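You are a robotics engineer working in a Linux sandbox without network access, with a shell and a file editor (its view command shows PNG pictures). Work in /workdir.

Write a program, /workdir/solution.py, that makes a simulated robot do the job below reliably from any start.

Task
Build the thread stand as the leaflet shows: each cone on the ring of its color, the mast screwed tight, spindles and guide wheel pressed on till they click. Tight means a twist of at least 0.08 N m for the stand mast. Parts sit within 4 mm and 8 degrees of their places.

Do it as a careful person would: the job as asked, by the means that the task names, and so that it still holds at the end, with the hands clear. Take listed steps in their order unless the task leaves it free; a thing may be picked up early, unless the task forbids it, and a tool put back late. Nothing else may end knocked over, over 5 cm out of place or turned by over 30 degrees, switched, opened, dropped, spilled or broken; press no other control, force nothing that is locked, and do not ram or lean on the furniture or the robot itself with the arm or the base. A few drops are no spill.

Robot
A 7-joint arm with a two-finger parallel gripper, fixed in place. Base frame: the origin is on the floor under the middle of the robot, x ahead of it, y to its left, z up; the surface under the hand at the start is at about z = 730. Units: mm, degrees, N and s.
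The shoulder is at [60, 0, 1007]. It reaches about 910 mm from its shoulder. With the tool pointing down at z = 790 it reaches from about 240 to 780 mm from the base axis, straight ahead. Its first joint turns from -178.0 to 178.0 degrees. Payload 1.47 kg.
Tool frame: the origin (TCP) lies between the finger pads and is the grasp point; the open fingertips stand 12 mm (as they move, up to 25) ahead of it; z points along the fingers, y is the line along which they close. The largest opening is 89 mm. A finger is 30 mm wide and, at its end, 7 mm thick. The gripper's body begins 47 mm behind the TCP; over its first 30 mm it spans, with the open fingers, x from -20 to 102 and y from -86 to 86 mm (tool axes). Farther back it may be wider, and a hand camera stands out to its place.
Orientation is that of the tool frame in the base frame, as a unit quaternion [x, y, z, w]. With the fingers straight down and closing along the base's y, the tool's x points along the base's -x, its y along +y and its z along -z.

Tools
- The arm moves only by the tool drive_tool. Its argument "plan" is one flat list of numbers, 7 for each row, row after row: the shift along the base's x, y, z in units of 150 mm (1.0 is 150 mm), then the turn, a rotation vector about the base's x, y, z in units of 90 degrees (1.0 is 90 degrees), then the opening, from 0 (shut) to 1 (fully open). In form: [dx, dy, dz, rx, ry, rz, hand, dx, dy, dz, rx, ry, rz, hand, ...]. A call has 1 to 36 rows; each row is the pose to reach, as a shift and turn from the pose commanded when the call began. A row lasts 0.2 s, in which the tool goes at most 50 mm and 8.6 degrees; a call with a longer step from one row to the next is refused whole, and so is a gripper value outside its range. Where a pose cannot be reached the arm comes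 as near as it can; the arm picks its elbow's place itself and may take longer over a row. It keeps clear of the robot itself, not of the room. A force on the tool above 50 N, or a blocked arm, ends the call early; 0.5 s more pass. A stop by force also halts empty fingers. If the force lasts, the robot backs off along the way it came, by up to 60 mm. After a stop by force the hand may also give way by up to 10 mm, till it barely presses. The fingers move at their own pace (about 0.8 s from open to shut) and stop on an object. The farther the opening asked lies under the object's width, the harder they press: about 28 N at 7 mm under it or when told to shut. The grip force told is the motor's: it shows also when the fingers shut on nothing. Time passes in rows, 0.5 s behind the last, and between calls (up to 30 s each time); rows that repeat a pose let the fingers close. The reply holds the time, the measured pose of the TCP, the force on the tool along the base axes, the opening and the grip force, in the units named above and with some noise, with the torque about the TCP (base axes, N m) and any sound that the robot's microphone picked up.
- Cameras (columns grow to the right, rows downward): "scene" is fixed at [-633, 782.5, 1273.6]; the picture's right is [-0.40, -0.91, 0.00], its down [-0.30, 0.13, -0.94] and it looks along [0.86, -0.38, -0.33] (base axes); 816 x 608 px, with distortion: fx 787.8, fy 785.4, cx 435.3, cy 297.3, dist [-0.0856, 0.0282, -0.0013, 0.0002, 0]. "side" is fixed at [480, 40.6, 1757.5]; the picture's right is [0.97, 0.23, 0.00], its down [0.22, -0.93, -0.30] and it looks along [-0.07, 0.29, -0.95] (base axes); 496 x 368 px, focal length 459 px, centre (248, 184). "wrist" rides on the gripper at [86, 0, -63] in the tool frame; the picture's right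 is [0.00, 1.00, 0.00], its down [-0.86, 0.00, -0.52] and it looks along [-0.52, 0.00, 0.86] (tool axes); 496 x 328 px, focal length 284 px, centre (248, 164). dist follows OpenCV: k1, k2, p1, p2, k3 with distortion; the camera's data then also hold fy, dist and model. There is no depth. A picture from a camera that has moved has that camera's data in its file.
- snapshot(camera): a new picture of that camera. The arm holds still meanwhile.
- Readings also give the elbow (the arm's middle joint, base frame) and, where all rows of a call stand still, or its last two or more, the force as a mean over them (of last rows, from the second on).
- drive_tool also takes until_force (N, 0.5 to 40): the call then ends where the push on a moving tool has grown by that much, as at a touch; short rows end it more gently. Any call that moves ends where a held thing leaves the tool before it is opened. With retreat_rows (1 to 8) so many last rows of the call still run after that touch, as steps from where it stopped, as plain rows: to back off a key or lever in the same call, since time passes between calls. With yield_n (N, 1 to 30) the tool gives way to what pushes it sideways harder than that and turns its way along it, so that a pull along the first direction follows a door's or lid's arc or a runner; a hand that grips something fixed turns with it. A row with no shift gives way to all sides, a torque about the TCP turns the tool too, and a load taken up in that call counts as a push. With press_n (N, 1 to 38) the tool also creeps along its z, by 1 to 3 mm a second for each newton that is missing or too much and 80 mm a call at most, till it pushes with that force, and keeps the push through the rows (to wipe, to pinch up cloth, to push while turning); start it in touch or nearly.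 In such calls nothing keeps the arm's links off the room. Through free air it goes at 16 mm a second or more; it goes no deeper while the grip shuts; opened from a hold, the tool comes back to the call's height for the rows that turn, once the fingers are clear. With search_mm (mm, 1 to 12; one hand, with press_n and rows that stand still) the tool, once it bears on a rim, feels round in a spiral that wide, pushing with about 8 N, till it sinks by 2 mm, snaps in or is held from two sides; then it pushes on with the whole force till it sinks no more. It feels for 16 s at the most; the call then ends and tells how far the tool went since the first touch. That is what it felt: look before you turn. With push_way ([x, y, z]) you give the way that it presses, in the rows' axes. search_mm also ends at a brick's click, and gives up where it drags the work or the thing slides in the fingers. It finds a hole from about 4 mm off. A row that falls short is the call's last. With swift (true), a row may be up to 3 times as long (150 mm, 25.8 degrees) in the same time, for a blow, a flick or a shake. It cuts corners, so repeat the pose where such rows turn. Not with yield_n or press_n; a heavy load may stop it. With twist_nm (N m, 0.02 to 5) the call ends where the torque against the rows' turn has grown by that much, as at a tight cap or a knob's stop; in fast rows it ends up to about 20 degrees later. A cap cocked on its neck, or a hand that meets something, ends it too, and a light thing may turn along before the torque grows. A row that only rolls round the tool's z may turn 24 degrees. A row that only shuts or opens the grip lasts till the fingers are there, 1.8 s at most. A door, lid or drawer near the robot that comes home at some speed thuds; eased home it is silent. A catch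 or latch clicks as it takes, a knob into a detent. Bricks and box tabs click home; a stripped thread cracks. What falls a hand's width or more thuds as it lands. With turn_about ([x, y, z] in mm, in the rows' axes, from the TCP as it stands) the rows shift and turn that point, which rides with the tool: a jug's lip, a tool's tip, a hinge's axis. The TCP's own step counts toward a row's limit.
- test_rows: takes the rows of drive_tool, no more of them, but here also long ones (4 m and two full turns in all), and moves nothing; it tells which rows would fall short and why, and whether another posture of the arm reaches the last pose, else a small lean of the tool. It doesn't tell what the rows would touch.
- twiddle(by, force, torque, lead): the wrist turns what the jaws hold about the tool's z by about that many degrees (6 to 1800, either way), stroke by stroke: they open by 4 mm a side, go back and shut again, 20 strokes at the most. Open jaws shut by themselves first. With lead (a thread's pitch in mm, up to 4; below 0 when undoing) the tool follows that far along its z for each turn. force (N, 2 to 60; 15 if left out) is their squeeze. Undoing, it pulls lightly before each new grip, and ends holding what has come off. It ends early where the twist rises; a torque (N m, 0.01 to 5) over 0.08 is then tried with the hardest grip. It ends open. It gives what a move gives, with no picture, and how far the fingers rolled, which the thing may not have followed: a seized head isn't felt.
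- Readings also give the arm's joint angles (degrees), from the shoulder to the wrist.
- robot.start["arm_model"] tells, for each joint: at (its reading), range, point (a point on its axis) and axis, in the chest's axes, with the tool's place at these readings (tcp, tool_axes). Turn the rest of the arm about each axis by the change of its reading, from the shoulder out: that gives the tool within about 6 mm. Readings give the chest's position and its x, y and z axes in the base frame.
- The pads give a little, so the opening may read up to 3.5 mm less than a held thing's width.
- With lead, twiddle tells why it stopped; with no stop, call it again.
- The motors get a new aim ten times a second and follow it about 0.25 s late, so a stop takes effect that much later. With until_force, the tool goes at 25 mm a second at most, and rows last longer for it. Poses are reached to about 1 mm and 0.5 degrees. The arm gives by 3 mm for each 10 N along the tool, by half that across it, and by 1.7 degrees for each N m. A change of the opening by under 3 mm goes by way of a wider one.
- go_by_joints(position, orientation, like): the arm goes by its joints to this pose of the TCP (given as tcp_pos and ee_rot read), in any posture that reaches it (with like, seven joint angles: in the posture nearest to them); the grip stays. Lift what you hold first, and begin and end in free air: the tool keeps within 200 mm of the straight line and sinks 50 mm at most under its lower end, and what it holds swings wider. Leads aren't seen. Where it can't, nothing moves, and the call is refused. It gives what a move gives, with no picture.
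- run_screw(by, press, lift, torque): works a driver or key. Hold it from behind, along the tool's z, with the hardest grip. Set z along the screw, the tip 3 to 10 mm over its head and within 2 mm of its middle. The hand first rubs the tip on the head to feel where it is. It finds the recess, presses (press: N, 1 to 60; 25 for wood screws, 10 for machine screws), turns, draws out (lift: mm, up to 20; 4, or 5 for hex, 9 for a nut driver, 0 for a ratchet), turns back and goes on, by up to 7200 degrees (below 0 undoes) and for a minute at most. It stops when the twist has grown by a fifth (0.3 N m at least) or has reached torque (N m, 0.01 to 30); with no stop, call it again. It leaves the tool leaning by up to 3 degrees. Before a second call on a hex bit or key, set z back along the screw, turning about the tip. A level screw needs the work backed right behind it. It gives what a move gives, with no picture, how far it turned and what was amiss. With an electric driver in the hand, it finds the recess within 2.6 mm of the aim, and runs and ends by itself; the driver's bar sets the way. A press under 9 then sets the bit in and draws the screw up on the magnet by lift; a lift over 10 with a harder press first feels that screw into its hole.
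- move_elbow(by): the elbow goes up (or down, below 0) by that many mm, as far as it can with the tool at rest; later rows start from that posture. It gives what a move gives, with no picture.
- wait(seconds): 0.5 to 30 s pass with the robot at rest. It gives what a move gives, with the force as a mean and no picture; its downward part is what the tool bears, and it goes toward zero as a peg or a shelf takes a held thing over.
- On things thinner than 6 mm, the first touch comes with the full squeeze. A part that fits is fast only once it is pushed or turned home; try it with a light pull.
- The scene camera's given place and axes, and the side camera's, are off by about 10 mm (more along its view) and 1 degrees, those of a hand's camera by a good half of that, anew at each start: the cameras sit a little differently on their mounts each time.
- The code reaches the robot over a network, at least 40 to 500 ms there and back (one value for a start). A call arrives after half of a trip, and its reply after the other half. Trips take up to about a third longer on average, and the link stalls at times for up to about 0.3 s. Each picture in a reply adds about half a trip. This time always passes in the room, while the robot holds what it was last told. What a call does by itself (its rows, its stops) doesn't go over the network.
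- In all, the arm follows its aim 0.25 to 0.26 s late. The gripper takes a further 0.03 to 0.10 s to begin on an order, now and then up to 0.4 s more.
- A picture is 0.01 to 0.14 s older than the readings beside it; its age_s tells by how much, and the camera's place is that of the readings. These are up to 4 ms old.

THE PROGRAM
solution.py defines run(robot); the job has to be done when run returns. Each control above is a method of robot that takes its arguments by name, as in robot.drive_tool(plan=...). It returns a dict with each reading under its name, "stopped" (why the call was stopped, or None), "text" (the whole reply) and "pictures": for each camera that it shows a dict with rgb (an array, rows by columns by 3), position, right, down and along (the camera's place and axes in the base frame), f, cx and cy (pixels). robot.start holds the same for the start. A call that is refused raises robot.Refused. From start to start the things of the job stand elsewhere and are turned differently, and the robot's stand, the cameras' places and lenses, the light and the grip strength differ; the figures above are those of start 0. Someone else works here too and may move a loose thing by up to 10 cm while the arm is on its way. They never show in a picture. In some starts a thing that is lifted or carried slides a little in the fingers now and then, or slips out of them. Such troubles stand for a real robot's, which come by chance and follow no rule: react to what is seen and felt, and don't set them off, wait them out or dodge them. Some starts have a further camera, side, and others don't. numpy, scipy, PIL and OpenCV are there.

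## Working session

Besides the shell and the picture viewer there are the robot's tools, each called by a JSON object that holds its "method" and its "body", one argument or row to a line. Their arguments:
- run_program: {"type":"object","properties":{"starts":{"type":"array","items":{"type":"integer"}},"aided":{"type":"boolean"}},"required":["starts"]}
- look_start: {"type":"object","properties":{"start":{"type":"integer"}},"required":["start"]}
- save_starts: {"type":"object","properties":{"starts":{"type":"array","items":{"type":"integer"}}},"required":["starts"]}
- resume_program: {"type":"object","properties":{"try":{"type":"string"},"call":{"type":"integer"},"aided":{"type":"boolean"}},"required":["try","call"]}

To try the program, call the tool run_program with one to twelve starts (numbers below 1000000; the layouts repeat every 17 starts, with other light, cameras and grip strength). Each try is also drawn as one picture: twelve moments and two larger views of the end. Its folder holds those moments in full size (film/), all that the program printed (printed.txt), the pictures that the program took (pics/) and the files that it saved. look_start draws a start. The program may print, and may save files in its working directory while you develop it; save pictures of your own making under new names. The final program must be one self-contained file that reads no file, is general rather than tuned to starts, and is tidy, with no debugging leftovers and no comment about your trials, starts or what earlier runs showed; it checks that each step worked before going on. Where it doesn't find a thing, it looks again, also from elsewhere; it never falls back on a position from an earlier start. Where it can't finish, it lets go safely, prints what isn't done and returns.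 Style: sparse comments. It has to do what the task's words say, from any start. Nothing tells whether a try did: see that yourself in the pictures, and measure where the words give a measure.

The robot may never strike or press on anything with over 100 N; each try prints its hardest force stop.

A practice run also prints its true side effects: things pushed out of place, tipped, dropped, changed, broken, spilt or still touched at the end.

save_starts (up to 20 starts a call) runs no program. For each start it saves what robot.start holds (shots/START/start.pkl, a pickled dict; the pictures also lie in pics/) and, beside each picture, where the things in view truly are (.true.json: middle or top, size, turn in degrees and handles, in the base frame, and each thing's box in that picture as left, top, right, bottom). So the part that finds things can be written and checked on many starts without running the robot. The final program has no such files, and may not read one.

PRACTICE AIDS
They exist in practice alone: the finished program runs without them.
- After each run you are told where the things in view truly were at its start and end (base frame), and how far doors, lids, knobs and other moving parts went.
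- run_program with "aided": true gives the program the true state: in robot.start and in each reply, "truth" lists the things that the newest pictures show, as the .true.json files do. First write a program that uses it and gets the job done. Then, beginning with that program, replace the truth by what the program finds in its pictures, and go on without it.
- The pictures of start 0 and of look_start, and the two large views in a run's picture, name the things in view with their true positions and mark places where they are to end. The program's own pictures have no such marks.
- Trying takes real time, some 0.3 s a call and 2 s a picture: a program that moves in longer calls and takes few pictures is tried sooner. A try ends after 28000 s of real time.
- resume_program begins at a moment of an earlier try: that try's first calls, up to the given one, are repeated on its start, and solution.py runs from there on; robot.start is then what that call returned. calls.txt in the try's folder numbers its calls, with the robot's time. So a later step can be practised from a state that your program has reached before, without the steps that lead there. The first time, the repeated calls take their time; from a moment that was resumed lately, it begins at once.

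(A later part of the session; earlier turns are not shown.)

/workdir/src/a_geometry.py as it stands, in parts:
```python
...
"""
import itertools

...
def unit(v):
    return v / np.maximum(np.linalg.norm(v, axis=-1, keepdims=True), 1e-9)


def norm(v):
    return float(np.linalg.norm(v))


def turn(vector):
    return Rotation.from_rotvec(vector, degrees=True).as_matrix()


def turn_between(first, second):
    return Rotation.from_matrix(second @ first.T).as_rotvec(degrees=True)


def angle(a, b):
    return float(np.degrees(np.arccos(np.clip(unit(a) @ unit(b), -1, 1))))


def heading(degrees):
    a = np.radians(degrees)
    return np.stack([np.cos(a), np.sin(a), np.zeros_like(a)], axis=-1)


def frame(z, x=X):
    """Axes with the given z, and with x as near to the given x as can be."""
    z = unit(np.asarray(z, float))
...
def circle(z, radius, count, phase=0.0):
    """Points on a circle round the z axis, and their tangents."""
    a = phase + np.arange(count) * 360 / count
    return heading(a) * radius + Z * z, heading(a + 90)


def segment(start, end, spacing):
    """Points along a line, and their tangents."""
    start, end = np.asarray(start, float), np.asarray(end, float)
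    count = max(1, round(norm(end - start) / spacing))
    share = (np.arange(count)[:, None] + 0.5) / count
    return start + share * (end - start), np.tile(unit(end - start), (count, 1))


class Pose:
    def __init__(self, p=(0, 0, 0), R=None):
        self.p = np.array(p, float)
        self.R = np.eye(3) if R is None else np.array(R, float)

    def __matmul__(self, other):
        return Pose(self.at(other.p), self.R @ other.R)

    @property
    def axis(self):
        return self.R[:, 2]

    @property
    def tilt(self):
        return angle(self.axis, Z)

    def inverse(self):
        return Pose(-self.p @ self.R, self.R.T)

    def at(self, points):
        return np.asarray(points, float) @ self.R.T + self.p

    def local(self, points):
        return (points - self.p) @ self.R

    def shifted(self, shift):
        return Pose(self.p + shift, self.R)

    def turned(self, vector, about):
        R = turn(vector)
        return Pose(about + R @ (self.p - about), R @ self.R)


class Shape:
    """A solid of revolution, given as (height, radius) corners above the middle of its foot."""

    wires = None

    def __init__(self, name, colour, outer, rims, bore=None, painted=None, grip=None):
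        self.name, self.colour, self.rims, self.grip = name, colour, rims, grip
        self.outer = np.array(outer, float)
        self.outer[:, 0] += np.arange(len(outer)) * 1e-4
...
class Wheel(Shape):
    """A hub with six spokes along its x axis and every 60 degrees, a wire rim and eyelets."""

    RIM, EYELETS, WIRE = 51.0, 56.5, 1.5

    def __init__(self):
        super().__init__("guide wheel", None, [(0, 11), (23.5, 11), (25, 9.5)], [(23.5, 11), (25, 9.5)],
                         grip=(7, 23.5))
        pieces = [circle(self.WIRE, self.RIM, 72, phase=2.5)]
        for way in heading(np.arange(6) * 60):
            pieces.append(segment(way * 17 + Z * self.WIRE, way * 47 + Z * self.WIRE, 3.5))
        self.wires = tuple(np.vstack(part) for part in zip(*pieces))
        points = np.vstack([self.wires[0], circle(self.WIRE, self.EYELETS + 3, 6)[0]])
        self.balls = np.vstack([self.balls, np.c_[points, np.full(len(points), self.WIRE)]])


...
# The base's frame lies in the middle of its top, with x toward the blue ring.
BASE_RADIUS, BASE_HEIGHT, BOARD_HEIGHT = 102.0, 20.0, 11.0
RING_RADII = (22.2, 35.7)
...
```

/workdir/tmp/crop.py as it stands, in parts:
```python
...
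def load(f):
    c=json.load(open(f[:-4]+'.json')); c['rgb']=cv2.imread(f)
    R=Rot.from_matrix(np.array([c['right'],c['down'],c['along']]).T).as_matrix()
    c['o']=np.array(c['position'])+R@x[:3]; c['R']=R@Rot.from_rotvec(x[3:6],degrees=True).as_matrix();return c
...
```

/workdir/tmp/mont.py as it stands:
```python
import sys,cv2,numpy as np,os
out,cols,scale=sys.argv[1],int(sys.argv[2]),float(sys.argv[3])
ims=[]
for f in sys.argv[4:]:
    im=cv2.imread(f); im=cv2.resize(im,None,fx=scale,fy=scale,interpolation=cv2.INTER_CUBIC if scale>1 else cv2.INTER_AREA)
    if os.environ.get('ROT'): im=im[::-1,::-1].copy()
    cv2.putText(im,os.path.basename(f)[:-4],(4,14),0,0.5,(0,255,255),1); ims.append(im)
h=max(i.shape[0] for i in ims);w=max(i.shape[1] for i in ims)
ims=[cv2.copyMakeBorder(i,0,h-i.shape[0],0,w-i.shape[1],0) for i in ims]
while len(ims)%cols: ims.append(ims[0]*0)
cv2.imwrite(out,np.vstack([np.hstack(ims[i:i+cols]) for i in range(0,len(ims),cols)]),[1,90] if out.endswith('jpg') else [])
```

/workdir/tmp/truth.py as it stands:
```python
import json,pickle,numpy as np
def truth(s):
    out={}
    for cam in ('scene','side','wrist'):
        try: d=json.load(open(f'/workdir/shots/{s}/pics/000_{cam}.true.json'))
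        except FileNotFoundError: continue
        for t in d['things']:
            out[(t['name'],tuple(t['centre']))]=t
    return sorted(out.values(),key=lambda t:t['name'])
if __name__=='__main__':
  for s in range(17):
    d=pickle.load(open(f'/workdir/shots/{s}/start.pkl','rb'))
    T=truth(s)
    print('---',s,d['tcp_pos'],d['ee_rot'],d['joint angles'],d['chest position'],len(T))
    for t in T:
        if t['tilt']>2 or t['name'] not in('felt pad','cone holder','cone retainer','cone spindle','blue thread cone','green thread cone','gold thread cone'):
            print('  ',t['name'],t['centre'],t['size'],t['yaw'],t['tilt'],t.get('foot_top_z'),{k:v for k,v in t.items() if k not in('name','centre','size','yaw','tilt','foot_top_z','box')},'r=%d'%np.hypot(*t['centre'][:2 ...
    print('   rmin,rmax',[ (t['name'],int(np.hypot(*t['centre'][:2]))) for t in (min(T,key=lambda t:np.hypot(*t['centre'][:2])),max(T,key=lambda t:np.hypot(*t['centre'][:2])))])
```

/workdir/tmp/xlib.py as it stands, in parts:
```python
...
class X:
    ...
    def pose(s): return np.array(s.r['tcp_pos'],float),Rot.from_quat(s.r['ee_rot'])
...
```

View /workdir/start0/pics/000_scene.png

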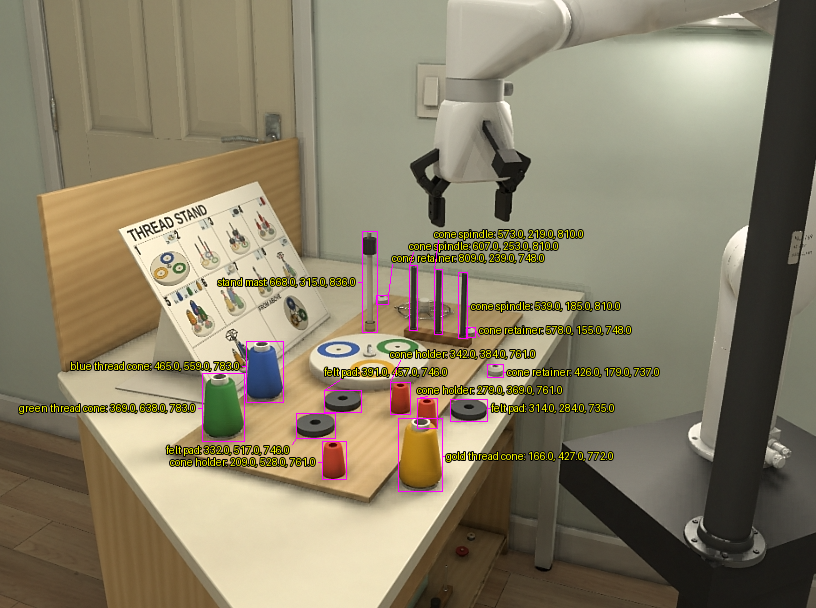

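```bash
cd /workdir && ls runs/008_start1 runs/008_start1/pics | head -30; python3 -c "
import pickle
d=pickle.load(open('shots/0/start.pkl','rb'))
for k,v in d.items():
    if k=='pictures':
        for c,p in v.items(): print(c,{a:(b if a!='rgb' else b.shape) for a,b in p.items()})
    else: print(k,repr(v)[:1500])
"; python3 -c "
import sys;sys.path.insert(0,'tmp')
from truth import truth
for t in truth(5): print(t)
"
```

```text
runs/008_start1:
calls.txt
dump.pkl
film
film.png
pics
printed.txt
solution.py

runs/008_start1/pics:
000_scene.json
000_scene.png
000_side.json
000_side.png
000_wrist.json
000_wrist.png
006_wrist.json
006_wrist.png
013_wrist.json
013_wrist.png
031_wrist.json
031_wrist.png
038_wrist.json
038_wrist.png
059_wrist.json
059_wrist.png
077_wrist.json
077_wrist.png
092_wrist.json
092_wrist.png
stopped None
text 'clock: 0.0\ntcp_pos: [290.2, 304.1, 1043.2]\nee_rot: [0.0, 1.0, 0.0, 0.0]\ncontact_force: [1.1, 0.1, 0.6]\ntorque: [0.0, -0.01, 0.0]\nfinger_gap: 89.1\ngrasp_force: 0.1\njoint angles: [52.2, -19.0, 0.6, 123.5, 0.2, 75.4, -127.3]\nelbow: [29.7, -35.6, 1300.0]\nchest position: [0.0, 0.0, 1006.9]\nchest axes: [[1.0, -0.0002, 0.0], [0.0002, 1.0, 0.0], [0.0, 0.0, 1.0]]'
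clock 0.0
tcp_pos [290.2, 304.1, 1043.2]
ee_rot [0.0, 1.0, 0.0, 0.0]
contact_force [1.1, 0.1, 0.6]
torque [0.0, -0.01, 0.0]
finger_gap 89.1
grasp_force 0.1
joint angles [52.2, -19.0, 0.6, 123.5, 0.2, 75.4, -127.3]
elbow [29.7, -35.6, 1300.0]
chest position [0.0, 0.0, 1006.9]
chest axes [[1.0, -0.0002, 0.0], [0.0002, 1.0, 0.0], [0.0, 0.0, 1.0]]
scene {'position': array([-633. ,  782.5, 1273.6]), 'right': array([-0.4043, -0.9146,  0.    ]), 'down': array([-0.2996,  0.1325, -0.9448]), 'along': array([ 0.8641, -0.382 , -0.3276]), 'f': 787.8, 'cx': 435.3, 'cy': 297.3, 'fy': 785.4, 'dist': array([-0.0856,  0.0282, -0.0013,  0.0002,  0.    ]), 'model': 'radial', 'age_s': 0.028, 'rgb': (608, 816, 3)}
wrist {'position': array([ 204.5,  303.5, 1106.3]), 'right': array([-3.e-04,  1.e+00,  1.e-04]), 'down': array([8.565e-01, 2.000e-04, 5.163e-01]), 'along': array([ 5.163e-01,  3.000e-04, -8.565e-01]), 'f': 284.5, 'cx': 248.0, 'cy': 164.0, 'age_s': 0.046, 'rgb': (328, 496, 3)}
side {'position': array([ 480. ,   40.6, 1757.5]), 'right': array([0.9723, 0.2338, 0.    ]), 'down': array([ 0.2231, -0.928 , -0.2984]), 'along': array([-0.0698,  0.2901, -0.9545]), 'f': 459.1, 'cx': 248.0, 'cy': 184.0, 'age_s': 0.018, 'rgb': (368, 496, 3)}
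arm_model {'at': [52.17, -18.97, 0.61, 123.53, 0.2, 75.43, -127.29], 'range': [[-175.0, 175.0], [-116.0, 118.0], [-175.0, 175.0], [-3.0, 181.0], [-175.0, 175.0], [-95.0, 178.0], [-175.0, 175.0]], 'point': [[60.0, 0.0, 0.0], [60.0, 0.0, 0.0], [1.6, -75.2, 277.1], [31.6, -35.7, 294.2], [244.1, 243.7, 283.0], [244.1, 243.7, 283.0], [290.2, 304.1, 186.0]], 'axis': [[0.0, 0.0, 1.0], [-0.7898, 0.6134, 0.0], [-0.1994, -0.2567, 0.9457], [-0.7959, 0.6054, -0.0035], [0.5866, 0.7698, -0.2515], [-0.7954, 0.6061, 0.0], [0.0001, 0.0, -1.0]], 'slides': [False, False, False, False, False, False, False], 'tcp': [290.2, 304.1, 36.2], 'tool_axes': [[-1.0, 0.0002, -0.0001], [0.0002, 1.0, 0.0], [0.0001, 0.0, -1.0]]}
{'name': 'blue thread cone', 'centre': [286.0, 127.0, 753.0], 'size': [56.0, 56.0, 85.0], 'yaw': 106.0, 'tilt': 98, 'foot_top_z': [711.0, 795.0]}
{'name': 'cone holder', 'centre': [484.0, 202.0, 761.0], 'size': [30.0, 30.0, 40.0], 'yaw': -34.0, 'tilt': 0, 'foot_top_z': [741.0, 781.0]}
{'name': 'cone holder', 'centre': [393.0, 301.0, 761.0], 'size': [30.0, 30.0, 40.0], 'yaw': -157.0, 'tilt': 0, 'foot_top_z': [741.0, 781.0]}
{'name': 'cone holder', 'centre': [317.0, -42.0, 743.0], 'size': [30.0, 30.0, 40.0], 'yaw': -93.0, 'tilt': 95, 'foot_top_z': [721.0, 766.0]}
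{'name': 'cone retainer', 'centre': [318.0, -150.0, 737.0], 'size': [27.0, 27.0, 14.0], 'yaw': -159.0, 'tilt': 180, 'foot_top_z': [730.0, 744.0]}
{'name': 'cone retainer', 'centre': [663.0, -196.0, 744.0], 'size': [27.0, 27.0, 14.0], 'yaw': -134.0, 'tilt': 39, 'foot_top_z': [727.0, 761.0], 'box': [268, 169, 283, 180]}
{'name': 'cone retainer', 'centre': [533.0, -160.0, 748.0], 'size': [27.0, 27.0, 14.0], 'yaw': 135.0, 'tilt': 0, 'foot_top_z': [741.0, 755.0], 'box': [294, 98, 312, 116]}
{'name': 'cone spindle', 'centre': [508.0, -100.0, 810.0], 'size': [14.0, 14.0, 133.0], 'yaw': -90.0, 'tilt': 0, 'foot_top_z': [744.0, 877.0], 'box': [341, 89, 380, 129]}
{'name': 'cone spindle', 'centre': [460.0, -100.0, 810.0], 'size': [14.0, 14.0, 133.0], 'yaw': -90.0, 'tilt': 0, 'foot_top_z': [744.0, 877.0], 'box': [346, 55, 391, 88]}
{'name': 'cone spindle', 'centre': [412.0, -100.0, 810.0], 'size': [14.0, 14.0, 133.0], 'yaw': -90.0, 'tilt': 0, 'foot_top_z': [744.0, 877.0], 'box': [352, 17, 403, 39]}
{'name': 'felt pad', 'centre': [670.0, 359.0, 742.0], 'size': [54.0, 54.0, 10.0], 'yaw': 94.0, 'tilt': 16, 'foot_top_z': [729.0, 755.0]}
{'name': 'felt pad', 'centre': [353.0, 374.0, 746.0], 'size': [54.0, 54.0, 10.0], 'yaw': 168.0, 'tilt': 24, 'foot_top_z': [728.0, 763.0]}
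{'name': 'felt pad', 'centre': [343.0, 217.0, 743.0], 'size': [54.0, 54.0, 10.0], 'yaw': 35.0, 'tilt': 17, 'foot_top_z': [727.0, 758.0]}
{'name': 'gold thread cone', 'centre': [574.0, 259.0, 783.0], 'size': [56.0, 56.0, 85.0], 'yaw': -1.0, 'tilt': 0, 'foot_top_z': [741.0, 826.0]}
{'name': 'green thread cone', 'centre': [539.0, 335.0, 783.0], 'size': [56.0, 56.0, 85.0], 'yaw': 82.0, 'tilt': 0, 'foot_top_z': [741.0, 826.0]}
{'name': 'stand mast', 'centre': [595.0, -100.0, 836.0], 'size': [25.0, 25.0, 191.0], 'yaw': -90.0, 'tilt': 0, 'foot_top_z': [741.0, 932.0], 'box': [328, 136, 384, 218]}
```

```bash
cd /workdir && python3 - <<'E'
import pickle,numpy as np
from scipy.spatial.transform import Rotation as R
np.set_printoptions(precision=4,suppress=True,linewidth=200)
for s in range(17):
    d=pickle.load(open(f'shots/{s}/start.pkl','rb'));c=d['pictures']['wrist'];m=d['arm_model']
    T=np.array(m['tool_axes']).T;C=np.array(d['chest axes']).T
    Rt=C@T;Rc=np.array([c['right'],c['down'],c['along']]).T
    print(s,c['f'],c['rgb'].shape,(Rt.T@(c['position']-d['tcp_pos'])).round(1),(Rt.T@Rc)[:,2],np.abs(Rt-R.from_quat(d['ee_rot']).as_matrix()).max().round(4),d['chest position'],m['point'][0],d['chest axes'][0],d['tcp_pos'],d['finger_gap'])
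E
grep -n "test_rows" -A3 runs/00[2-7]*/printed.txt | head -20; grep -n "short" runs/00[2-7]*/printed.txt | head; head -c 1500 runs/008_start1/calls.txt
```

```text
0 284.5 (328, 496, 3) [ 85.7  -0.6 -63.1] [-0.5162  0.0005  0.8566] 0.0004 [0.0, 0.0, 1006.9] [60.0, 0.0, 0.0] [1.0, -0.0002, 0.0] [290.2, 304.1, 1043.2] 89.1
1 284.5 (328, 496, 3) [ 86.5   1.1 -63. ] [-0.5181 -0.0003  0.8553] 0.0001 [0.0, 0.1, 1007.0] [60.0, 0.0, 0.0] [1.0, 0.0, 0.0] [418.7, 4.4, 1088.2] 88.8
2 284.5 (328, 496, 3) [ 85.6  -0.5 -62.9] [-0.5179 -0.0003  0.8555] 0.0004 [-0.1, 0.2, 1007.0] [60.0, 0.0, 0.0] [1.0, -0.0002, 0.0] [380.5, 92.7, 1074.3] 88.8
3 284.5 (328, 496, 3) [ 85.8   0.7 -62.9] [-0.5168  0.0008  0.8561] 0.0003 [0.0, 0.1, 1006.9] [60.0, 0.0, 0.0] [1.0, -0.0002, 0.0] [82.0, 354.2, 1062.9] 89.1
4 284.5 (328, 496, 3) [ 87.   -0.8 -62.9] [-0.5171  0.0011  0.8559] 0.0004 [0.0, -0.1, 1007.2] [60.0, 0.0, 0.0] [1.0, 0.0, 0.0] [390.9, -28.9, 1116.0] 89.0
5 284.5 (328, 496, 3) [ 86.1  -0.7 -63. ] [-0.5168  0.0005  0.8561] 0.0 [0.0, -0.0, 1006.9] [60.0, 0.0, 0.0] [1.0, 0.0, 0.0] [456.3, -245.9, 1115.7] 89.0
6 284.5 (328, 496, 3) [ 85.2  -0.3 -62.8] [-0.5181 -0.0002  0.8554] 0.0004 [0.1, 0.2, 1007.0] [60.0, 0.0, 0.0] [1.0, -0.0002, 0.0] [-48.9, 439.2, 1119.3] 89.1
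7 284.5 (328, 496, 3) [ 86.9  -0.1 -63. ] [-0.517  -0.0012  0.8561] 0.0003 [-0.0, 0.2, 1007.1] [60.0, 0.0, 0.0] [1.0, -0.0002, 0.0] [398.4, -8.8, 1102.0] 88.8
8 284.5 (328, 496, 3) [ 86.1  -1.2 -62.9] [-0.5165 -0.0024  0.8563] 0.0004 [0.1, 0.0, 1007.1] [60.0, 0.0, 0.0] [1.0, -0.0002, 0.0] [49.2, 393.2, 1118.3] 88.9
9 284.5 (328, 496, 3) [ 85.5  -0.4 -62.9] [-0.5177 -0.0002  0.8555] 0.0004 [-0.2, 0.0, 1006.8] [60.0, 0.0, 0.0] [1.0, -0.0002, 0.0] [-48.2, 454.5, 1020.5] 88.8
10 284.5 (328, 496, 3) [ 86.3  -0.3 -63. ] [-0.5162 -0.0003  0.8565] 0.0004 [-0.1, -0.0, 1006.9] [60.0, 0.0, 0.0] [1.0, -0.0002, 0.0] [94.2, 378.7, 1058.4] 89.0
11 284.5 (328, 496, 3) [ 85.5   0.1 -63.2] [-0.5192 -0.0009  0.8547] 0.0004 [-0.0, 0.1, 1007.0] [60.0, 0.0, 0.0] [1.0, -0.0002, 0.0] [230.2, 275.8, 1059.5] 88.8
12 284.5 (328, 496, 3) [ 86.8   0.7 -62.7] [-0.5168 -0.0012  0.8561] 0.0005 [-0.0, -0.0, 1007.0] [60.0, 0.0, 0.0] [1.0, -0.0002, 0.0] [110.3, 423.7, 1026.3] 88.4
13 284.5 (328, 496, 3) [ 85.1  -0.1 -62.7] [-0.5186 -0.0001  0.8551] 0.0005 [0.0, -0.1, 1006.9] [60.0, 0.0, 0.0] [1.0, -0.0002, 0.0] [400.2, 323.3, 1063.5] 88.7
14 284.5 (328, 496, 3) [ 86.7   0.7 -62.9] [-0.5163  0.0015  0.8564] 0.0005 [-0.0, -0.0, 1007.0] [60.0, 0.0, 0.0] [1.0, -0.0002, 0.0] [220.5, 410.7, 1094.4] 88.8
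15 284.5 (328, 496, 3) [ 86.8   0.4 -63. ] [-0.5187  0.0013  0.855 ] 0.0005 [0.1, 0.2, 1007.2] [60.0, 0.0, 0.0] [1.0, -0.0002, 0.0] [480.7, 93.3, 1065.7] 88.6
16 284.5 (328, 496, 3) [ 87.1   0.1 -62.8] [-0.5171  0.0005  0.8559] 0.0001 [0.1, -0.0, 1007.0] [60.0, 0.0, 0.0] [1.0, 0.0, 0.0] [298.4, -342.6, 1024.4] 88.8
runs/002_start0/printed.txt:24:out of reach, approached as far as the arm can: row 2 (row 2: joint 7 at its end (1 is at the shoulder); short by 25.0 mm and 0.0 degrees)
runs/002_start0/printed.txt:38:out of reach, approached as far as the arm can: row 1 (row 1: joint 7 at its end (1 is at the shoulder); short by 29.0 mm and 0.0 degrees)
runs/002_start0/printed.txt:52:out of reach, approached as far as the arm can: row 1 (row 1: joint 7 at its end (1 is at the shoulder); short by 36.0 mm and 0.0 degrees)
runs/002_start0/printed.txt:66:out of reach, approached as far as the arm can: row 1 (row 1: joint 7 at its end (1 is at the shoulder); short by 33.0 mm and 0.0 degrees)
runs/002_start0/printed.txt:80:out of reach, approached as far as the arm can: row 1 (row 1: joint 7 at its end (1 is at the shoulder); short by 30.0 mm and 2.0 degrees)
runs/002_start0/printed.txt:94:out of reach, approached as far as the arm can: row 1 (row 1: joint 7 at its end (1 is at the shoulder); short by 33.0 mm and 4.0 degrees)
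runs/002_start0/printed.txt:108:out of reach, approached as far as the arm can: row 1 (row 1: joint 7 at its end (1 is at the shoulder); short by 35.0 mm and 5.0 degrees)
runs/002_start0/printed.txt:122:out of reach, approached as far as the arm can: row 1 (row 1: joint 7 at its end (1 is at the shoulder); short by 37.0 mm and 4.0 degrees)
runs/002_start0/printed.txt:136:out of reach, approached as far as the arm can: row 1 (row 1: joint 7 at its end (1 is at the shoulder); short by 35.0 mm and 5.0 degrees)
runs/002_start0/printed.txt:150:out of reach, approached as far as the arm can: row 1 (row 1: joint 7 at its end (1 is at the shoulder); short by 34.0 mm and 5.0 degrees)
1 5.2 s go_by_joints
2 6.2 s drive_tool
3 8.0 s drive_tool
4 9.4 s drive_tool
5 9.5 s snapshot
6 11.0 s drive_tool
7 12.0 s drive_tool
8 12.9 s drive_tool
9 13.8 s drive_tool
10 15.2 s drive_tool
11 15.3 s snapshot
12 16.9 s drive_tool
13 18.5 s drive_tool
14 20.5 s drive_tool
15 22.1 s drive_tool
16 22.9 s drive_tool
17 23.7 s drive_tool
18 26.3 s drive_tool
19 27.5 s drive_tool
20 29.2 s drive_tool
21 30.8 s drive_tool
22 31.8 s drive_tool
23 33.8 s drive_tool
24 35.2 s drive_tool
25 35.2 s snapshot
26 36.7 s drive_tool
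27 37.7 s drive_tool
28 38.5 s drive_tool
29 39.3 s drive_tool
30 40.8 s drive_tool
31 40.9 s snapshot
32 42.5 s drive_tool
33 44.1 s drive_tool
34 45.9 s drive_tool
35 47.5 s drive_tool
36 48.3 s drive_tool
37 49.0 s drive_tool
38 49.8 s drive_tool
39 50.6 s drive_tool
40 51.4 s drive_tool
41 54.0 s drive_tool
42 55.2 s drive_tool
43 57.0 s drive_tool
44 58.6 s drive_tool
45 59.6 s drive_tool
46 61.4 s drive_tool
47 62.8 s drive_tool
48 62.9 s snapshot
49 64.3 s drive_tool
50 65.3 s drive_tool
51 66.1 s drive_tool
52 66.9 s drive_tool
53 67.7 s drive_tool
54 68.5 s drive_tool
55 69.3 s drive_tool
56 70.1 s drive_tool
57 70.9 s drive_tool
58 71.7 s drive_tool
59 72.5 s drive_tool
60 73.3 s drive_tool
61 74.1 s drive_tool
62 74.9 s drive_tool
63 76.3 s drive_tool
64 76.4 s snapshot
65 78.0 s drive_tool
66 79.7 s drive_tool
67 81.0 s drive_tool
68 82.6 s drive_tool
69 85.2 s drive_tool
70 86.4 s drive_tool
71 88.0 s drive_tool
72 89.6 s drive_tool
73 90.7 s dr
```

```bash
cd /workdir && python3 - <<'E'
s=open('src/a_geometry.py').read()
a=s.index('class Pose:');b=s.index('class Shape:')
s=s[:a]+'''class Pose:
    """A place and its axes, or a whole batch of them."""

    def __init__(self, p=(0, 0, 0), R=None):
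        self.p = np.array(p, float)
        self.R = np.eye(3) if R is None else np.array(R, float)

    @classmethod
    def batch(cls, poses):
        return cls([pose.p for pose in poses], [pose.R for pose in poses])

    def __len__(self):
        return len(self.p)

    def __getitem__(self, index):
        return Pose(self.p[index], self.R[index])

    def __matmul__(self, other):
        return Pose(self.p + (self.R @ other.p[..., None])[..., 0], self.R @ other.R)

    @property
    def axis(self):
        return self.R[..., 2]

    @property
    def tilt(self):
        return angle(self.axis, Z)

    def inverse(self):
        back = np.swapaxes(self.R, -1, -2)
        return Pose(-(back @ self.p[..., None])[..., 0], back)

    def at(self, points):
        points = np.asarray(points, float)
        if points.ndim == 1:
            return self.R @ points + self.p
        return points @ np.swapaxes(self.R, -1, -2) + self.p[..., None, :]

    def local(self, points):
        return (points - self.p) @ self.R

    def shifted(self, shift):
        return Pose(self.p + shift, self.R)

    def turned(self, vector, about):
        R = turn(vector)
        return Pose(about + R @ (self.p - about), R @ self.R)

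    def toward(self, other, share):
        return Pose(self.p + share * (other.p - self.p), turn(share * turn_between(self.R, other.R)) @ self.R)


'''+s[b:]
s=s.replace('''def angle(a, b):
    return float(np.degrees(np.arccos(np.clip(unit(a) @ unit(b), -1, 1))))
''','''def angle(a, b):
    return np.degrees(np.arccos(np.clip((unit(a) * unit(b)).sum(axis=-1), -1, 1)))


def bearing(v):
    return np.degrees(np.arctan2(v[..., 1], v[..., 0]))


def wrap(degrees, period=360):
    return (degrees + period / 2) % period - period / 2
''')
s=s.replace("RIM, EYELETS, WIRE = 51.0, 56.5, 1.5","RIM, EYELETS, WIRE, LEVEL = 52.5, 56.7, 1.5, 4.7")
s=s.replace('''[circle(self.WIRE, self.RIM, 72, phase=2.5)]''','''[circle(self.LEVEL, self.RIM, 72, phase=2.5)]''')
s=s.replace('''segment(way * 17 + Z * self.WIRE, way * 47 + Z * self.WIRE, 3.5)''','''segment(way * 17 + Z * self.LEVEL, way * 47 + Z * self.LEVEL, 3.5)''')
s=s.replace('''circle(self.WIRE, self.EYELETS + 3, 6)''','''circle(self.LEVEL, self.EYELETS + 3, 6)''')
s=s.replace("BASE_RADIUS, BASE_HEIGHT, BOARD_HEIGHT = 102.0","BASE_RADIUS, BASE_HEIGHT, BOARD_HEIGHT = 98.0")
open('src/a_geometry.py','w').write(s)
E
cat > src/b_arm.py <<'E'


class Chain:
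    """The arm's joints, from the model that the robot gives of itself."""

    FREE = [0, 1, 3, 4, 5]

    def __init__(self, start):
        model = start["arm_model"]
        chest = Pose(start["chest position"], np.transpose(start["chest axes"]))
        self.rest, self.limits = np.array(model["at"]), np.array(model["range"])
        self.points, self.axes = chest.at(model["point"]), unit(np.array(model["axis"]) @ chest.R.T)
        self.tool = chest @ Pose(model["tcp"], np.transpose(model["tool_axes"]))
        self.shoulder = self.points[0]

    def forward(self, joints):
        """The tool's poses, and each joint's axis and point, for rows of joint angles."""
        link, axes, points = Pose(), [], []
        for axis, point, change in zip(self.axes, self.points, (joints - self.rest).T):
            R = turn(change[:, None] * axis)
            link = link @ Pose(point - R @ point, R)
            axes.append(link.R @ axis)
            points.append(link.at(point))
        return link @ self.tool, np.stack(axes, axis=1), np.stack(points, axis=1)

    def solve(self, goals):
        """Joint angles with the elbow upright, the joints' places, and which goals are well in reach."""
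        joints = np.tile([0.0, 0, 0, 75, 0, 75, 0], (len(goals), 1))
        joints[:, 0] = bearing(goals.p - 250 * goals.axis - self.shoulder)
        for _ in range(16):
            tool, axes, points = self.forward(joints)
            error = np.c_[goals.p - tool.p, 250 * (goals.axis - tool.axis)]
            axes, levers = axes[:, self.FREE], tool.p[:, None] - points[:, self.FREE]
            J = np.concatenate([np.cross(axes, levers), 250 * np.cross(axes, tool.axis[:, None])], axis=2)
            step = np.degrees(np.linalg.solve(J @ J.transpose(0, 2, 1) + 60 * np.eye(5), J @ error[..., None]))
            joints[:, self.FREE] += step[..., 0] / np.maximum(1, np.abs(step).max(axis=1) / 25)
        tool, _, points = self.forward(joints)
        joints[:, 6] = bearing(np.einsum("ni,nij->nj", goals.R[..., 0], tool.R))
        reached = np.linalg.norm(error, axis=1) < 1
        reached &= ((joints > self.limits[:, 0] + 12) & (joints < self.limits[:, 1] - 12)).all(axis=1)
        reached &= (joints[:, 3] < 140) & (joints[:, 3] > 14) & (np.abs(joints[:, 4]) < 110) & (joints[:, 5] > -60)
        return joints, points, reached


FULL_OPENING = 89.1
CAMERA_PLACE = np.array([86.0, 0, -63])


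def fingertip(gap):
    """How far the fingertips stand ahead of the TCP; the fingers swing forward as they shut."""
    return np.sqrt(55 ** 2 - (gap / 2 - 9.03) ** 2) - 29.6


def hand_boxes(gap):
    """The hand as boxes in the tool's frame: low corner, high corner, spacing of points on them."""
    tip, y = fingertip(gap), gap / 2
    finger = [((-15, y, tip - 14), (15, y + 7, tip), 5), ((-15, y, tip - 42), (15, y + 14, tip - 14), 7),
              ((-12, y, tip - 60), (12, y + 24, tip - 40), 9), ((-10, 20, -95), (10, y + 42, tip - 52), 12)]
    other = [((a[0], -b[1], a[2]), (b[0], -a[1], b[2]), spacing) for a, b, spacing in finger]
    body = [((-23, -52, -80), (23, 52, -47), 10), ((-38, -52, -152), (38, 52, -80), 16),
            ((-60, -20, -123), (-20, 20, -78), 14), ((72, -17, -100), (112, 17, -60), 12),
            ((30, -6, -128), (80, 6, -85), 14), ((-50, -50, -300), (50, 50, -152), 25)]
    return finger + other + body


@functools.lru_cache(maxsize=None)
def hand_balls(gap):
    """Balls on the hand's surface; the sparser they stand, the larger they are."""
    balls = []
    for low, high, spacing in hand_boxes(gap):
        lines = [np.linspace(a, b, int(np.ceil((b - a) / spacing)) + 1) for a, b in zip(low, high)]
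        points = np.array(list(itertools.product(*lines)))
        points = points[((points == low) | (points == high)).any(axis=1)]
        balls.append(np.c_[points, np.full(len(points), (spacing - 5) * 0.6)])
    return np.vstack(balls)


def straight(start, end, step=45.0):
    count = int(max(norm(end.p - start.p) / step, norm(turn_between(start.R, end.R)) / 7.8)) + 1
    return [start.toward(end, (i + 1) / count) for i in range(count)]


class Arm:
    """Sends rows to the robot, and keeps track of the commanded pose that rows count from."""

    def __init__(self, robot):
        self.robot, self.chain = robot, Chain(robot.start)
        self.read(robot.start)
        self.opening = self.gap
        self.resume()

    def read(self, reply):
        self.tool = Pose(reply["tcp_pos"], Rotation.from_quat(reply["ee_rot"]).as_matrix())
        self.joints = np.array(reply["joint angles"])
        self.gap, self.force = reply["finger_gap"], np.array(reply["contact_force"])
        self.stopped, self.text = reply["stopped"], reply["text"]

    def resume(self):
        self.aim, self.doubt = self.tool, 20.0

    def rows(self, poses):
        hand = float(np.clip(self.opening / FULL_OPENING, 0, 1))
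        return [float(value) for pose in poses
                for value in (*(pose.p - self.aim.p) / 150, *turn_between(self.aim.R, pose.R) / 90, hand)]

    def can_follow(self, poses):
        return "would fall short" not in self.robot.test_rows(plan=self.rows(poses[:36]))

    def follow(self, poses, **options):
        """Goes through the poses; False if something ended that early."""
        for first in range(0, len(poses), 36):
            part = poses[first:first + 36]
            self.read(self.robot.drive_tool(plan=self.rows(part), **options))
            if self.stopped or "out of reach" in self.text:
                self.resume()
                return False
            self.doubt += 0.02 + norm(part[-1].p - self.aim.p) / 400
            self.aim = part[-1]
        self.aim = self.aim.toward(self.tool, self.doubt / (self.doubt + 1))
        self.doubt /= self.doubt + 1
        return True

    def move(self, goal, step=45.0, settle=1, **options):
        return self.follow(straight(self.aim, goal, step) + [goal] * settle, **options)

    def unwind(self, goal, joints):
        quaternion = Rotation.from_matrix(goal.R).as_quat()
        self.read(self.robot.go_by_joints(position=goal.p.tolist(), orientation=quaternion.tolist(),
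                                          like=joints.tolist()))
        self.resume()

    def set_opening(self, opening):
        self.opening = opening
        self.read(self.robot.drive_tool(plan=self.rows([self.aim] * 2)))
E
cat > tmp/head.py <<'E'
import sys,os,glob
def source(parts=None):
    return ''.join(open(f).read() for f in sorted(glob.glob('/workdir/src/*.py')) if parts is None or os.path.basename(f)[0] in parts)
def load(parts=None):
    import types
    src=source(parts);fn='/workdir/tmp/_built.py';open(fn,'w').write(src)
    m=types.ModuleType('sol');m.__file__=fn;sys.modules['sol']=m;exec(compile(src,fn,'exec'),m.__dict__);return m
E
sed -i 's/^import itertools/import functools\nimport itertools/' src/a_geometry.py
python3 - <<'E'
import sys;sys.path.insert(0,'/workdir/tmp')
import head,pickle,time,numpy as np
np.set_printoptions(precision=1,suppress=True,linewidth=200)
t=time.time();S=head.load('ab');print(time.time()-t)
d=pickle.load(open('/workdir/shots/0/start.pkl','rb'));C=S.Chain(d)
print([S.fingertip(g) for g in (0,20,54,89)],len(S.hand_balls(30)))
DOWN=np.diag([-1.,1,-1])
for tilt in (-45,-30,0,15,30,45,60,75):
  P=S.Pose.batch([S.Pose([x,0,760],S.turn([0,-tilt,0])@S.turn([0,0,180])@DOWN) for x in range(200,1000,10)])
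  t=time.time();q,pts,ok=C.solve(P);print(tilt,P.p[ok,0].min(),P.p[ok,0].max(),ok.sum(),q[ok][0],q[ok][-1],np.linalg.norm(pts[ok][-1,4]-C.shoulder),np.abs(C.forward(q[ok])[0].R-P.R[ok]).max(),time.time()-t)
P=S.Pose.batch([S.Pose([500,y,850],S.turn([t,0,0])@S.turn([0,0,a])@DOWN) for y in range(-300,300,30) for t in range(-60,61,15) for a in range(0,360,30)])
t=time.time();q,pts,ok=C.solve(P);print(len(P),ok.mean(),time.time()-t,np.abs(C.forward(q[ok])[0].R-P.R[ok]).max())
E
```

```text
0.5796489715576172
[np.float64(24.65365517640263), np.float64(25.39144569839931), np.float64(22.38152652625738), np.float64(12.43426102597737)] 1358
-45 290.0 580.0 30 [  0.   18.    0.  138.    0.   69.1   0. ] [  0.   71.8   0.   40.8   0.  112.4   0. ] 641.0542141286161 4.000000064507958e-08 0.014763116836547852
-30 350.0 650.0 31 [  0.   13.6   0.  138.7   0.   57.6   0. ] [  0.   75.5   0.   30.2   0.  104.3   0. ] 647.6095380236935 4.4435846224821773e-08 0.01384282112121582
0 480.0 780.0 31 [  0.   14.    0.  139.5   0.   26.5   0. ] [ 0.  72.2  0.  37.1 -0.  70.8  0. ] 644.0082314668731 4.500000039264762e-08 0.01512765884399414
15 540.0 840.0 31 [  0.   18.6   0.  139.5   0.    6.9   0. ] [ 0.  74.2  0.  38.  -0.  52.8  0. ] 643.3370282306844 4.346562720858316e-08 0.014137029647827148
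30 590.0 890.0 31 [  0.   26.3   0.  138.6  -0.  -14.9   0. ] [ 0.  79.1  0.  36.  -0.  34.9  0. ] 644.7256243264295 5.956666468344931e-06 0.014572381973266602
45 610.0 920.0 32 [  0.   35.6   0.  139.2  -0.  -39.7   0. ] [ 0.  83.6  0.  36.8 -0.  14.6  0. ] 644.2139959736974 3.5769030422603566e-06 0.014159440994262695
60 650.0 930.0 29 [  0.   49.1   0.  130.1  -0.  -59.2   0. ] [ 0.  91.6  0.  32.6 -0.1 -4.2  0.1] 646.5983151399153 2.4809302360549697e-06 0.014478921890258789
75 780.0 910.0 14 [  0.   69.9   0.   94.2  -0.  -59.    0. ] [  0.   96.5   0.   35.4  -0.  -26.9   0. ] 645.0914344383684 4.3467697774524083e-08 0.014661550521850586
2160 0.9064814814814814 0.19095635414123535 4.5000000614692226e-08
```

```bash
cd /workdir && python3 - <<'E'
s=open('src/b_arm.py').read()
s=s.replace("reached &= (joints[:, 3] < 140) & (joints[:, 3] > 14) & (np.abs(joints[:, 4]) < 110) & (joints[:, 5] > -60)","reached &= (joints[:, 3] > 38) & (np.abs(joints[:, 4]) < 110) & (joints[:, 5] > -50)")
open('src/b_arm.py','w').write(s)
E
cat > tmp/survey_x.py <<'E'

import pickle,time
DOWN=np.diag([-1.,1,-1])
MOUNT=Pose(CAMERA_PLACE,np.array([[0,-.8565,-.5163],[1,0,0],[0,-.5163,.8565]]))
def route(arm,q1):
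    q=np.linspace(arm.joints,q1,200);P=arm.chain.forward(q)[0]
    d=np.maximum(np.linalg.norm(np.diff(P.p,axis=0),axis=1)/44,np.degrees(Rotation.from_matrix(P.R[1:]@P.R[:-1].transpose(0,2,1)).magnitude())/7.6)
    s=np.r_[0,np.cumsum(d)];n=int(s[-1])+1
    k=np.interp(np.linspace(0,s[-1],n+1)[1:],s,np.linspace(0,1,200))
    P=arm.chain.forward(arm.joints+k[:,None]*(q1-arm.joints))[0]
    return [P[i] for i in range(n)]
def look(arm,W,target,dist,shots,yaw=None,zmin=985):
    out=unit((target-arm.chain.shoulder)*[1,1,0]);C=[]
    for tilt in (0,10,20,30,40):
        for a in (range(-150,151,30) if yaw is None else [yaw]):
            R=turn(np.cross(out,Z)*tilt)@turn(Z*(bearing(out)+180+a))@DOWN
            ray=R@MOUNT.R@unit(np.array([0,-.12,1]))
            p=target-ray*dist-R@MOUNT.p
            if p[2]<zmin: p=p+ray*(zmin-p[2])/ray[2]
            C.append((Pose(p,R),angle(ray,-Z)))
    P=Pose.batch([c[0] for c in C]);q,pts,ok=arm.chain.solve(P)
    L=W.local(P.at(hand_balls(0)[:,:3]));ok&=~((L[...,1]>270)&(L[...,2]<300)).any(1)&(L[...,1].max(1)<380)
    cost=np.array([c[1] for c in C])+np.abs(q-arm.joints).max(1)*.15+1e4*~ok+np.maximum(0,15-abs(q[:,5]))
    i=cost.argmin()
    if not ok[i]: print('no view',target);return
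    rows=route(arm,q[i]);can=arm.can_follow(rows+[P[i]])
    if not can or abs(arm.joints[2])>20: print('unwind',can,arm.joints);arm.unwind(P[i],q[i]);arm.move(P[i])
    else: arm.follow(rows+[P[i]])
    if arm.stopped or np.abs(arm.joints-q[i]).max()>12: print('DEV',arm.stopped,arm.joints,q[i].round())
    r=arm.robot.snapshot(camera='wrist');c=r['pictures']['wrist']
    shots.append(dict(pic=c,tcp=arm.tool.p,R=arm.tool.R,gap=arm.gap,joints=arm.joints,q=q[i],truth=r.get('truth'),target=target,err=arm.tool.p-P[i].p))
def run(robot):
    t0=time.time()
    arm=Arm(robot);T=[t for t in robot.start['truth'] if t['name']=='stand mast'][0]
    R=turn(Z*T['yaw']);W=Pose(np.r_[T['centre'][:2],741]-R@[150,70,0],R);shots=[]
    arm.opening=0
    for yaw in (0,110,-110): look(arm,W,W.at([0,0,20]),280,shots,yaw)
    for u,v in [(-260,-140),(-260,100),(-90,100),(-90,-140),(90,-140),(90,100),(270,100),(270,-140)]:
        look(arm,W,W.at([u,v,0]),330,shots)
    pickle.dump(dict(shots=shots,W=(W.p,W.R)),open('dump.pkl','wb'))
    print('real',t0%10000,time.time()%10000)
E
python3 -c "
import sys;sys.path.insert(0,'tmp');import head
open('solution.py','w').write(head.source('ab')+open('tmp/survey_x.py').read())"
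```

```text
(no output)
```

{"method": "run_program", "body": {
  "starts": [5,3,8],
  "aided": true
}}

```text
start 5: the program ran to its end; ended at 40 s after 35 calls; force stops 0; side effects: none; picture: runs/009_start5/film.png
truly, at the start (base frame, mm): felt pad middle [670.0, 359.0, 742.0], turned 94.0 degrees; cone holder middle [484.0, 202.0, 761.0], turned -34.0 degrees; gold thread cone middle [574.0, 259.0, 783.0], turned -1.0 degrees; cone retainer middle [318.0, -150.0, 737.0], turned -159.0 degrees; felt pad middle [353.0, 374.0, 746.0], turned 168.0 degrees; cone holder middle [393.0, 301.0, 761.0], turned -157.0 degrees; green thread cone middle [539.0, 335.0, 783.0], turned 82.0 degrees; cone retainer middle [663.0, -196.0, 744.0], turned -134.0 degrees; felt pad middle [343.0, 217.0, 743.0], turned 35.0 degrees; cone holder middle [317.0, -42.0, 743.0], turned -93.0 degrees; blue thread cone middle [286.0, 127.0, 753.0], turned 106.0 degrees; cone retainer middle [533.0, -160.0, 748.0], turned 135.0 degrees; cone spindle middle [508.0, -100.0, 810.0], turned -90.0 degrees; cone spindle middle [460.0, -100.0, 810.0], turned -90.0 degrees; cone spindle middle [412.0, -100.0, 810.0], turned -90.0 degrees; stand mast middle [595.0, -100.0, 836.0], turned -90.0 degrees
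truly, at the end (base frame, mm): felt pad middle [670.0, 359.0, 742.0], turned 94.0 degrees; cone holder middle [484.0, 202.0, 761.0], turned -34.0 degrees; gold thread cone middle [574.0, 259.0, 783.0], turned -1.0 degrees; cone retainer middle [318.0, -150.0, 737.0], turned -159.0 degrees; felt pad middle [353.0, 374.0, 746.0], turned 168.0 degrees; cone holder middle [393.0, 301.0, 761.0], turned -157.0 degrees; green thread cone middle [539.0, 335.0, 783.0], turned 82.0 degrees; cone retainer middle [663.0, -196.0, 744.0], turned -134.0 degrees; felt pad middle [343.0, 217.0, 743.0], turned 35.0 degrees; cone holder middle [317.0, -42.0, 743.0], turned -93.0 degrees; blue thread cone middle [286.0, 127.0, 753.0], turned 106.0 degrees; cone retainer middle [533.0, -160.0, 748.0], turned 135.0 degrees; cone spindle middle [508.0, -100.0, 810.0], turned -90.0 degrees; cone spindle middle [460.0, -100.0, 810.0], turned -90.0 degrees; cone spindle middle [412.0, -100.0, 810.0], turned -90.0 degrees; stand mast middle [595.0, -100.0, 836.0], turned -90.0 degrees
unwind False [-32.1  -1.5   0.3  94.2   0.   87.3 148.2]
unwind False [  19.8   -3.7   -8.2  118.    -0.6   65.3 -104.7]
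DEV None [ -2.8   5.9 -19.1 114.    2.9  40.8  -2.1] [-21.   5.   0. 114.   0.  40.   0.]
DEV None [-16.6 -40.4 -16.2 154.  -16.1  45.7  12.3] [-34. -38.   0. 154.   0.  44.   0.]
real 4398.344584465027 4445.509958744049

start 3: the program ran to its end; ended at 35 s after 34 calls; force stops 0; side effects: none; picture: runs/009_start3/film.png
truly, at the start (base frame, mm): felt pad middle [306.0, 319.0, 742.0], turned 4.0 degrees; cone holder middle [219.0, 608.0, 761.0], turned 9.0 degrees; gold thread cone middle [165.0, 556.0, 783.0], turned 133.0 degrees; cone retainer middle [620.0, 299.0, 748.0], turned 137.0 degrees; felt pad middle [296.0, 552.0, 746.0], turned -45.0 degrees; cone holder middle [176.0, 480.0, 761.0], turned -119.0 degrees; green thread cone middle [269.0, 666.0, 783.0], turned 129.0 degrees; cone retainer middle [378.0, 266.0, 748.0], turned -67.0 degrees; felt pad middle [356.0, 493.0, 746.0], turned -45.0 degrees; cone holder middle [273.0, 479.0, 761.0], turned 92.0 degrees; blue thread cone middle [441.0, 743.0, 753.0], turned -61.0 degrees; cone retainer middle [680.0, 367.0, 748.0], turned 133.0 degrees; cone spindle middle [571.0, 288.0, 810.0], turned -45.0 degrees; cone spindle middle [537.0, 254.0, 810.0], turned -45.0 degrees; cone spindle middle [504.0, 221.0, 810.0], turned -45.0 degrees; stand mast middle [633.0, 350.0, 836.0], turned -45.0 degrees
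truly, at the end (base frame, mm): felt pad middle [306.0, 319.0, 742.0], turned 4.0 degrees; cone holder middle [219.0, 608.0, 761.0], turned 9.0 degrees; gold thread cone middle [165.0, 556.0, 783.0], turned 133.0 degrees; cone retainer middle [620.0, 299.0, 748.0], turned 137.0 degrees; felt pad middle [296.0, 552.0, 746.0], turned -45.0 degrees; cone holder middle [176.0, 480.0, 761.0], turned -119.0 degrees; green thread cone middle [269.0, 666.0, 783.0], turned 129.0 degrees; cone retainer middle [378.0, 266.0, 748.0], turned -67.0 degrees; felt pad middle [356.0, 493.0, 746.0], turned -45.0 degrees; cone holder middle [273.0, 479.0, 761.0], turned 92.0 degrees; blue thread cone middle [441.0, 743.0, 753.0], turned -61.0 degrees; cone retainer middle [680.0, 367.0, 748.0], turned 133.0 degrees; cone spindle middle [571.0, 288.0, 810.0], turned -45.0 degrees; cone spindle middle [537.0, 254.0, 810.0], turned -45.0 degrees; cone spindle middle [504.0, 221.0, 810.0], turned -45.0 degrees; stand mast middle [633.0, 350.0, 836.0], turned -45.0 degrees
unwind False [  49.9   18.9   -1.8   89.4    0.7   71.7 -106.2]
DEV None [ 56.2 -13.6  17.8 134.5   6.8  38.4  -5. ] [ 75. -13.   0. 134.  -0.  38.   0.]
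DEV None [ 53.   16.1  13.3 106.3  -6.7  28.1   4.2] [ 65.  16.   0. 106.  -0.  28.   0.]
real 4398.309038877487 4440.234956264496

start 8: the program ran to its end; ended at 37 s after 34 calls; force stops 0; side effects: none; picture: runs/009_start8/film.png
truly, at the start (base frame, mm): felt pad middle [185.0, 385.0, 746.0], turned -70.0 degrees; cone holder middle [88.0, 543.0, 761.0], turned 41.0 degrees; gold thread cone middle [100.0, 432.0, 772.0], turned -64.0 degrees; cone retainer middle [489.0, 123.0, 748.0], turned -127.0 degrees; felt pad middle [162.0, 596.0, 746.0], turned -176.0 degrees; cone holder middle [228.0, 296.0, 750.0], turned 93.0 degrees; green thread cone middle [358.0, 760.0, 753.0], turned 122.0 degrees; cone retainer middle [438.0, 95.0, 737.0], turned -147.0 degrees; felt pad middle [262.0, 352.0, 746.0], turned -46.0 degrees; cone holder middle [278.0, 237.0, 743.0], turned 143.0 degrees; blue thread cone middle [277.0, 617.0, 783.0], turned -152.0 degrees; cone retainer middle [520.0, 43.0, 744.0], turned 55.0 degrees; cone spindle middle [501.0, 288.0, 810.0], turned -45.0 degrees; cone spindle middle [467.0, 254.0, 810.0], turned -45.0 degrees; cone spindle middle [433.0, 221.0, 810.0], turned -45.0 degrees; stand mast middle [562.0, 350.0, 836.0], turned -45.0 degrees
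truly, at the end (base frame, mm): felt pad middle [185.0, 385.0, 746.0], turned -70.0 degrees; cone holder middle [88.0, 543.0, 761.0], turned 41.0 degrees; gold thread cone middle [100.0, 432.0, 772.0], turned -64.0 degrees; cone retainer middle [489.0, 123.0, 748.0], turned -127.0 degrees; felt pad middle [162.0, 596.0, 746.0], turned -176.0 degrees; cone holder middle [228.0, 296.0, 750.0], turned 93.0 degrees; green thread cone middle [358.0, 760.0, 753.0], turned 122.0 degrees; cone retainer middle [438.0, 95.0, 737.0], turned -147.0 degrees; felt pad middle [262.0, 352.0, 746.0], turned -46.0 degrees; cone holder middle [278.0, 237.0, 743.0], turned 143.0 degrees; blue thread cone middle [277.0, 617.0, 783.0], turned -152.0 degrees; cone retainer middle [520.0, 43.0, 744.0], turned 55.0 degrees; cone spindle middle [501.0, 288.0, 810.0], turned -45.0 degrees; cone spindle middle [467.0, 254.0, 810.0], turned -45.0 degrees; cone spindle middle [433.0, 221.0, 810.0], turned -45.0 degrees; stand mast middle [562.0, 350.0, 836.0], turned -45.0 degrees
unwind False [  63.1    9.1   -9.8  103.     1.6   68.  -106.3]
DEV None [ 70.1 -16.1  11.9 137.6   5.7  37.8  -4.3] [ 83. -15.   0. 137.   0.  39.   0.]
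DEV None [ 28.7 -24.7 -13.1 144.3  -8.9  39.8   6.6] [ 15. -24.   0. 144.   0.  40.   0.]
real 4398.3443858623505 4442.816304683685
```

```bash
cd /workdir; python3 tmp/mont.py tmp/m.jpg 4 1 $(ls runs/009_start5/pics/*wrist.png)
```

```text
(no output)
```

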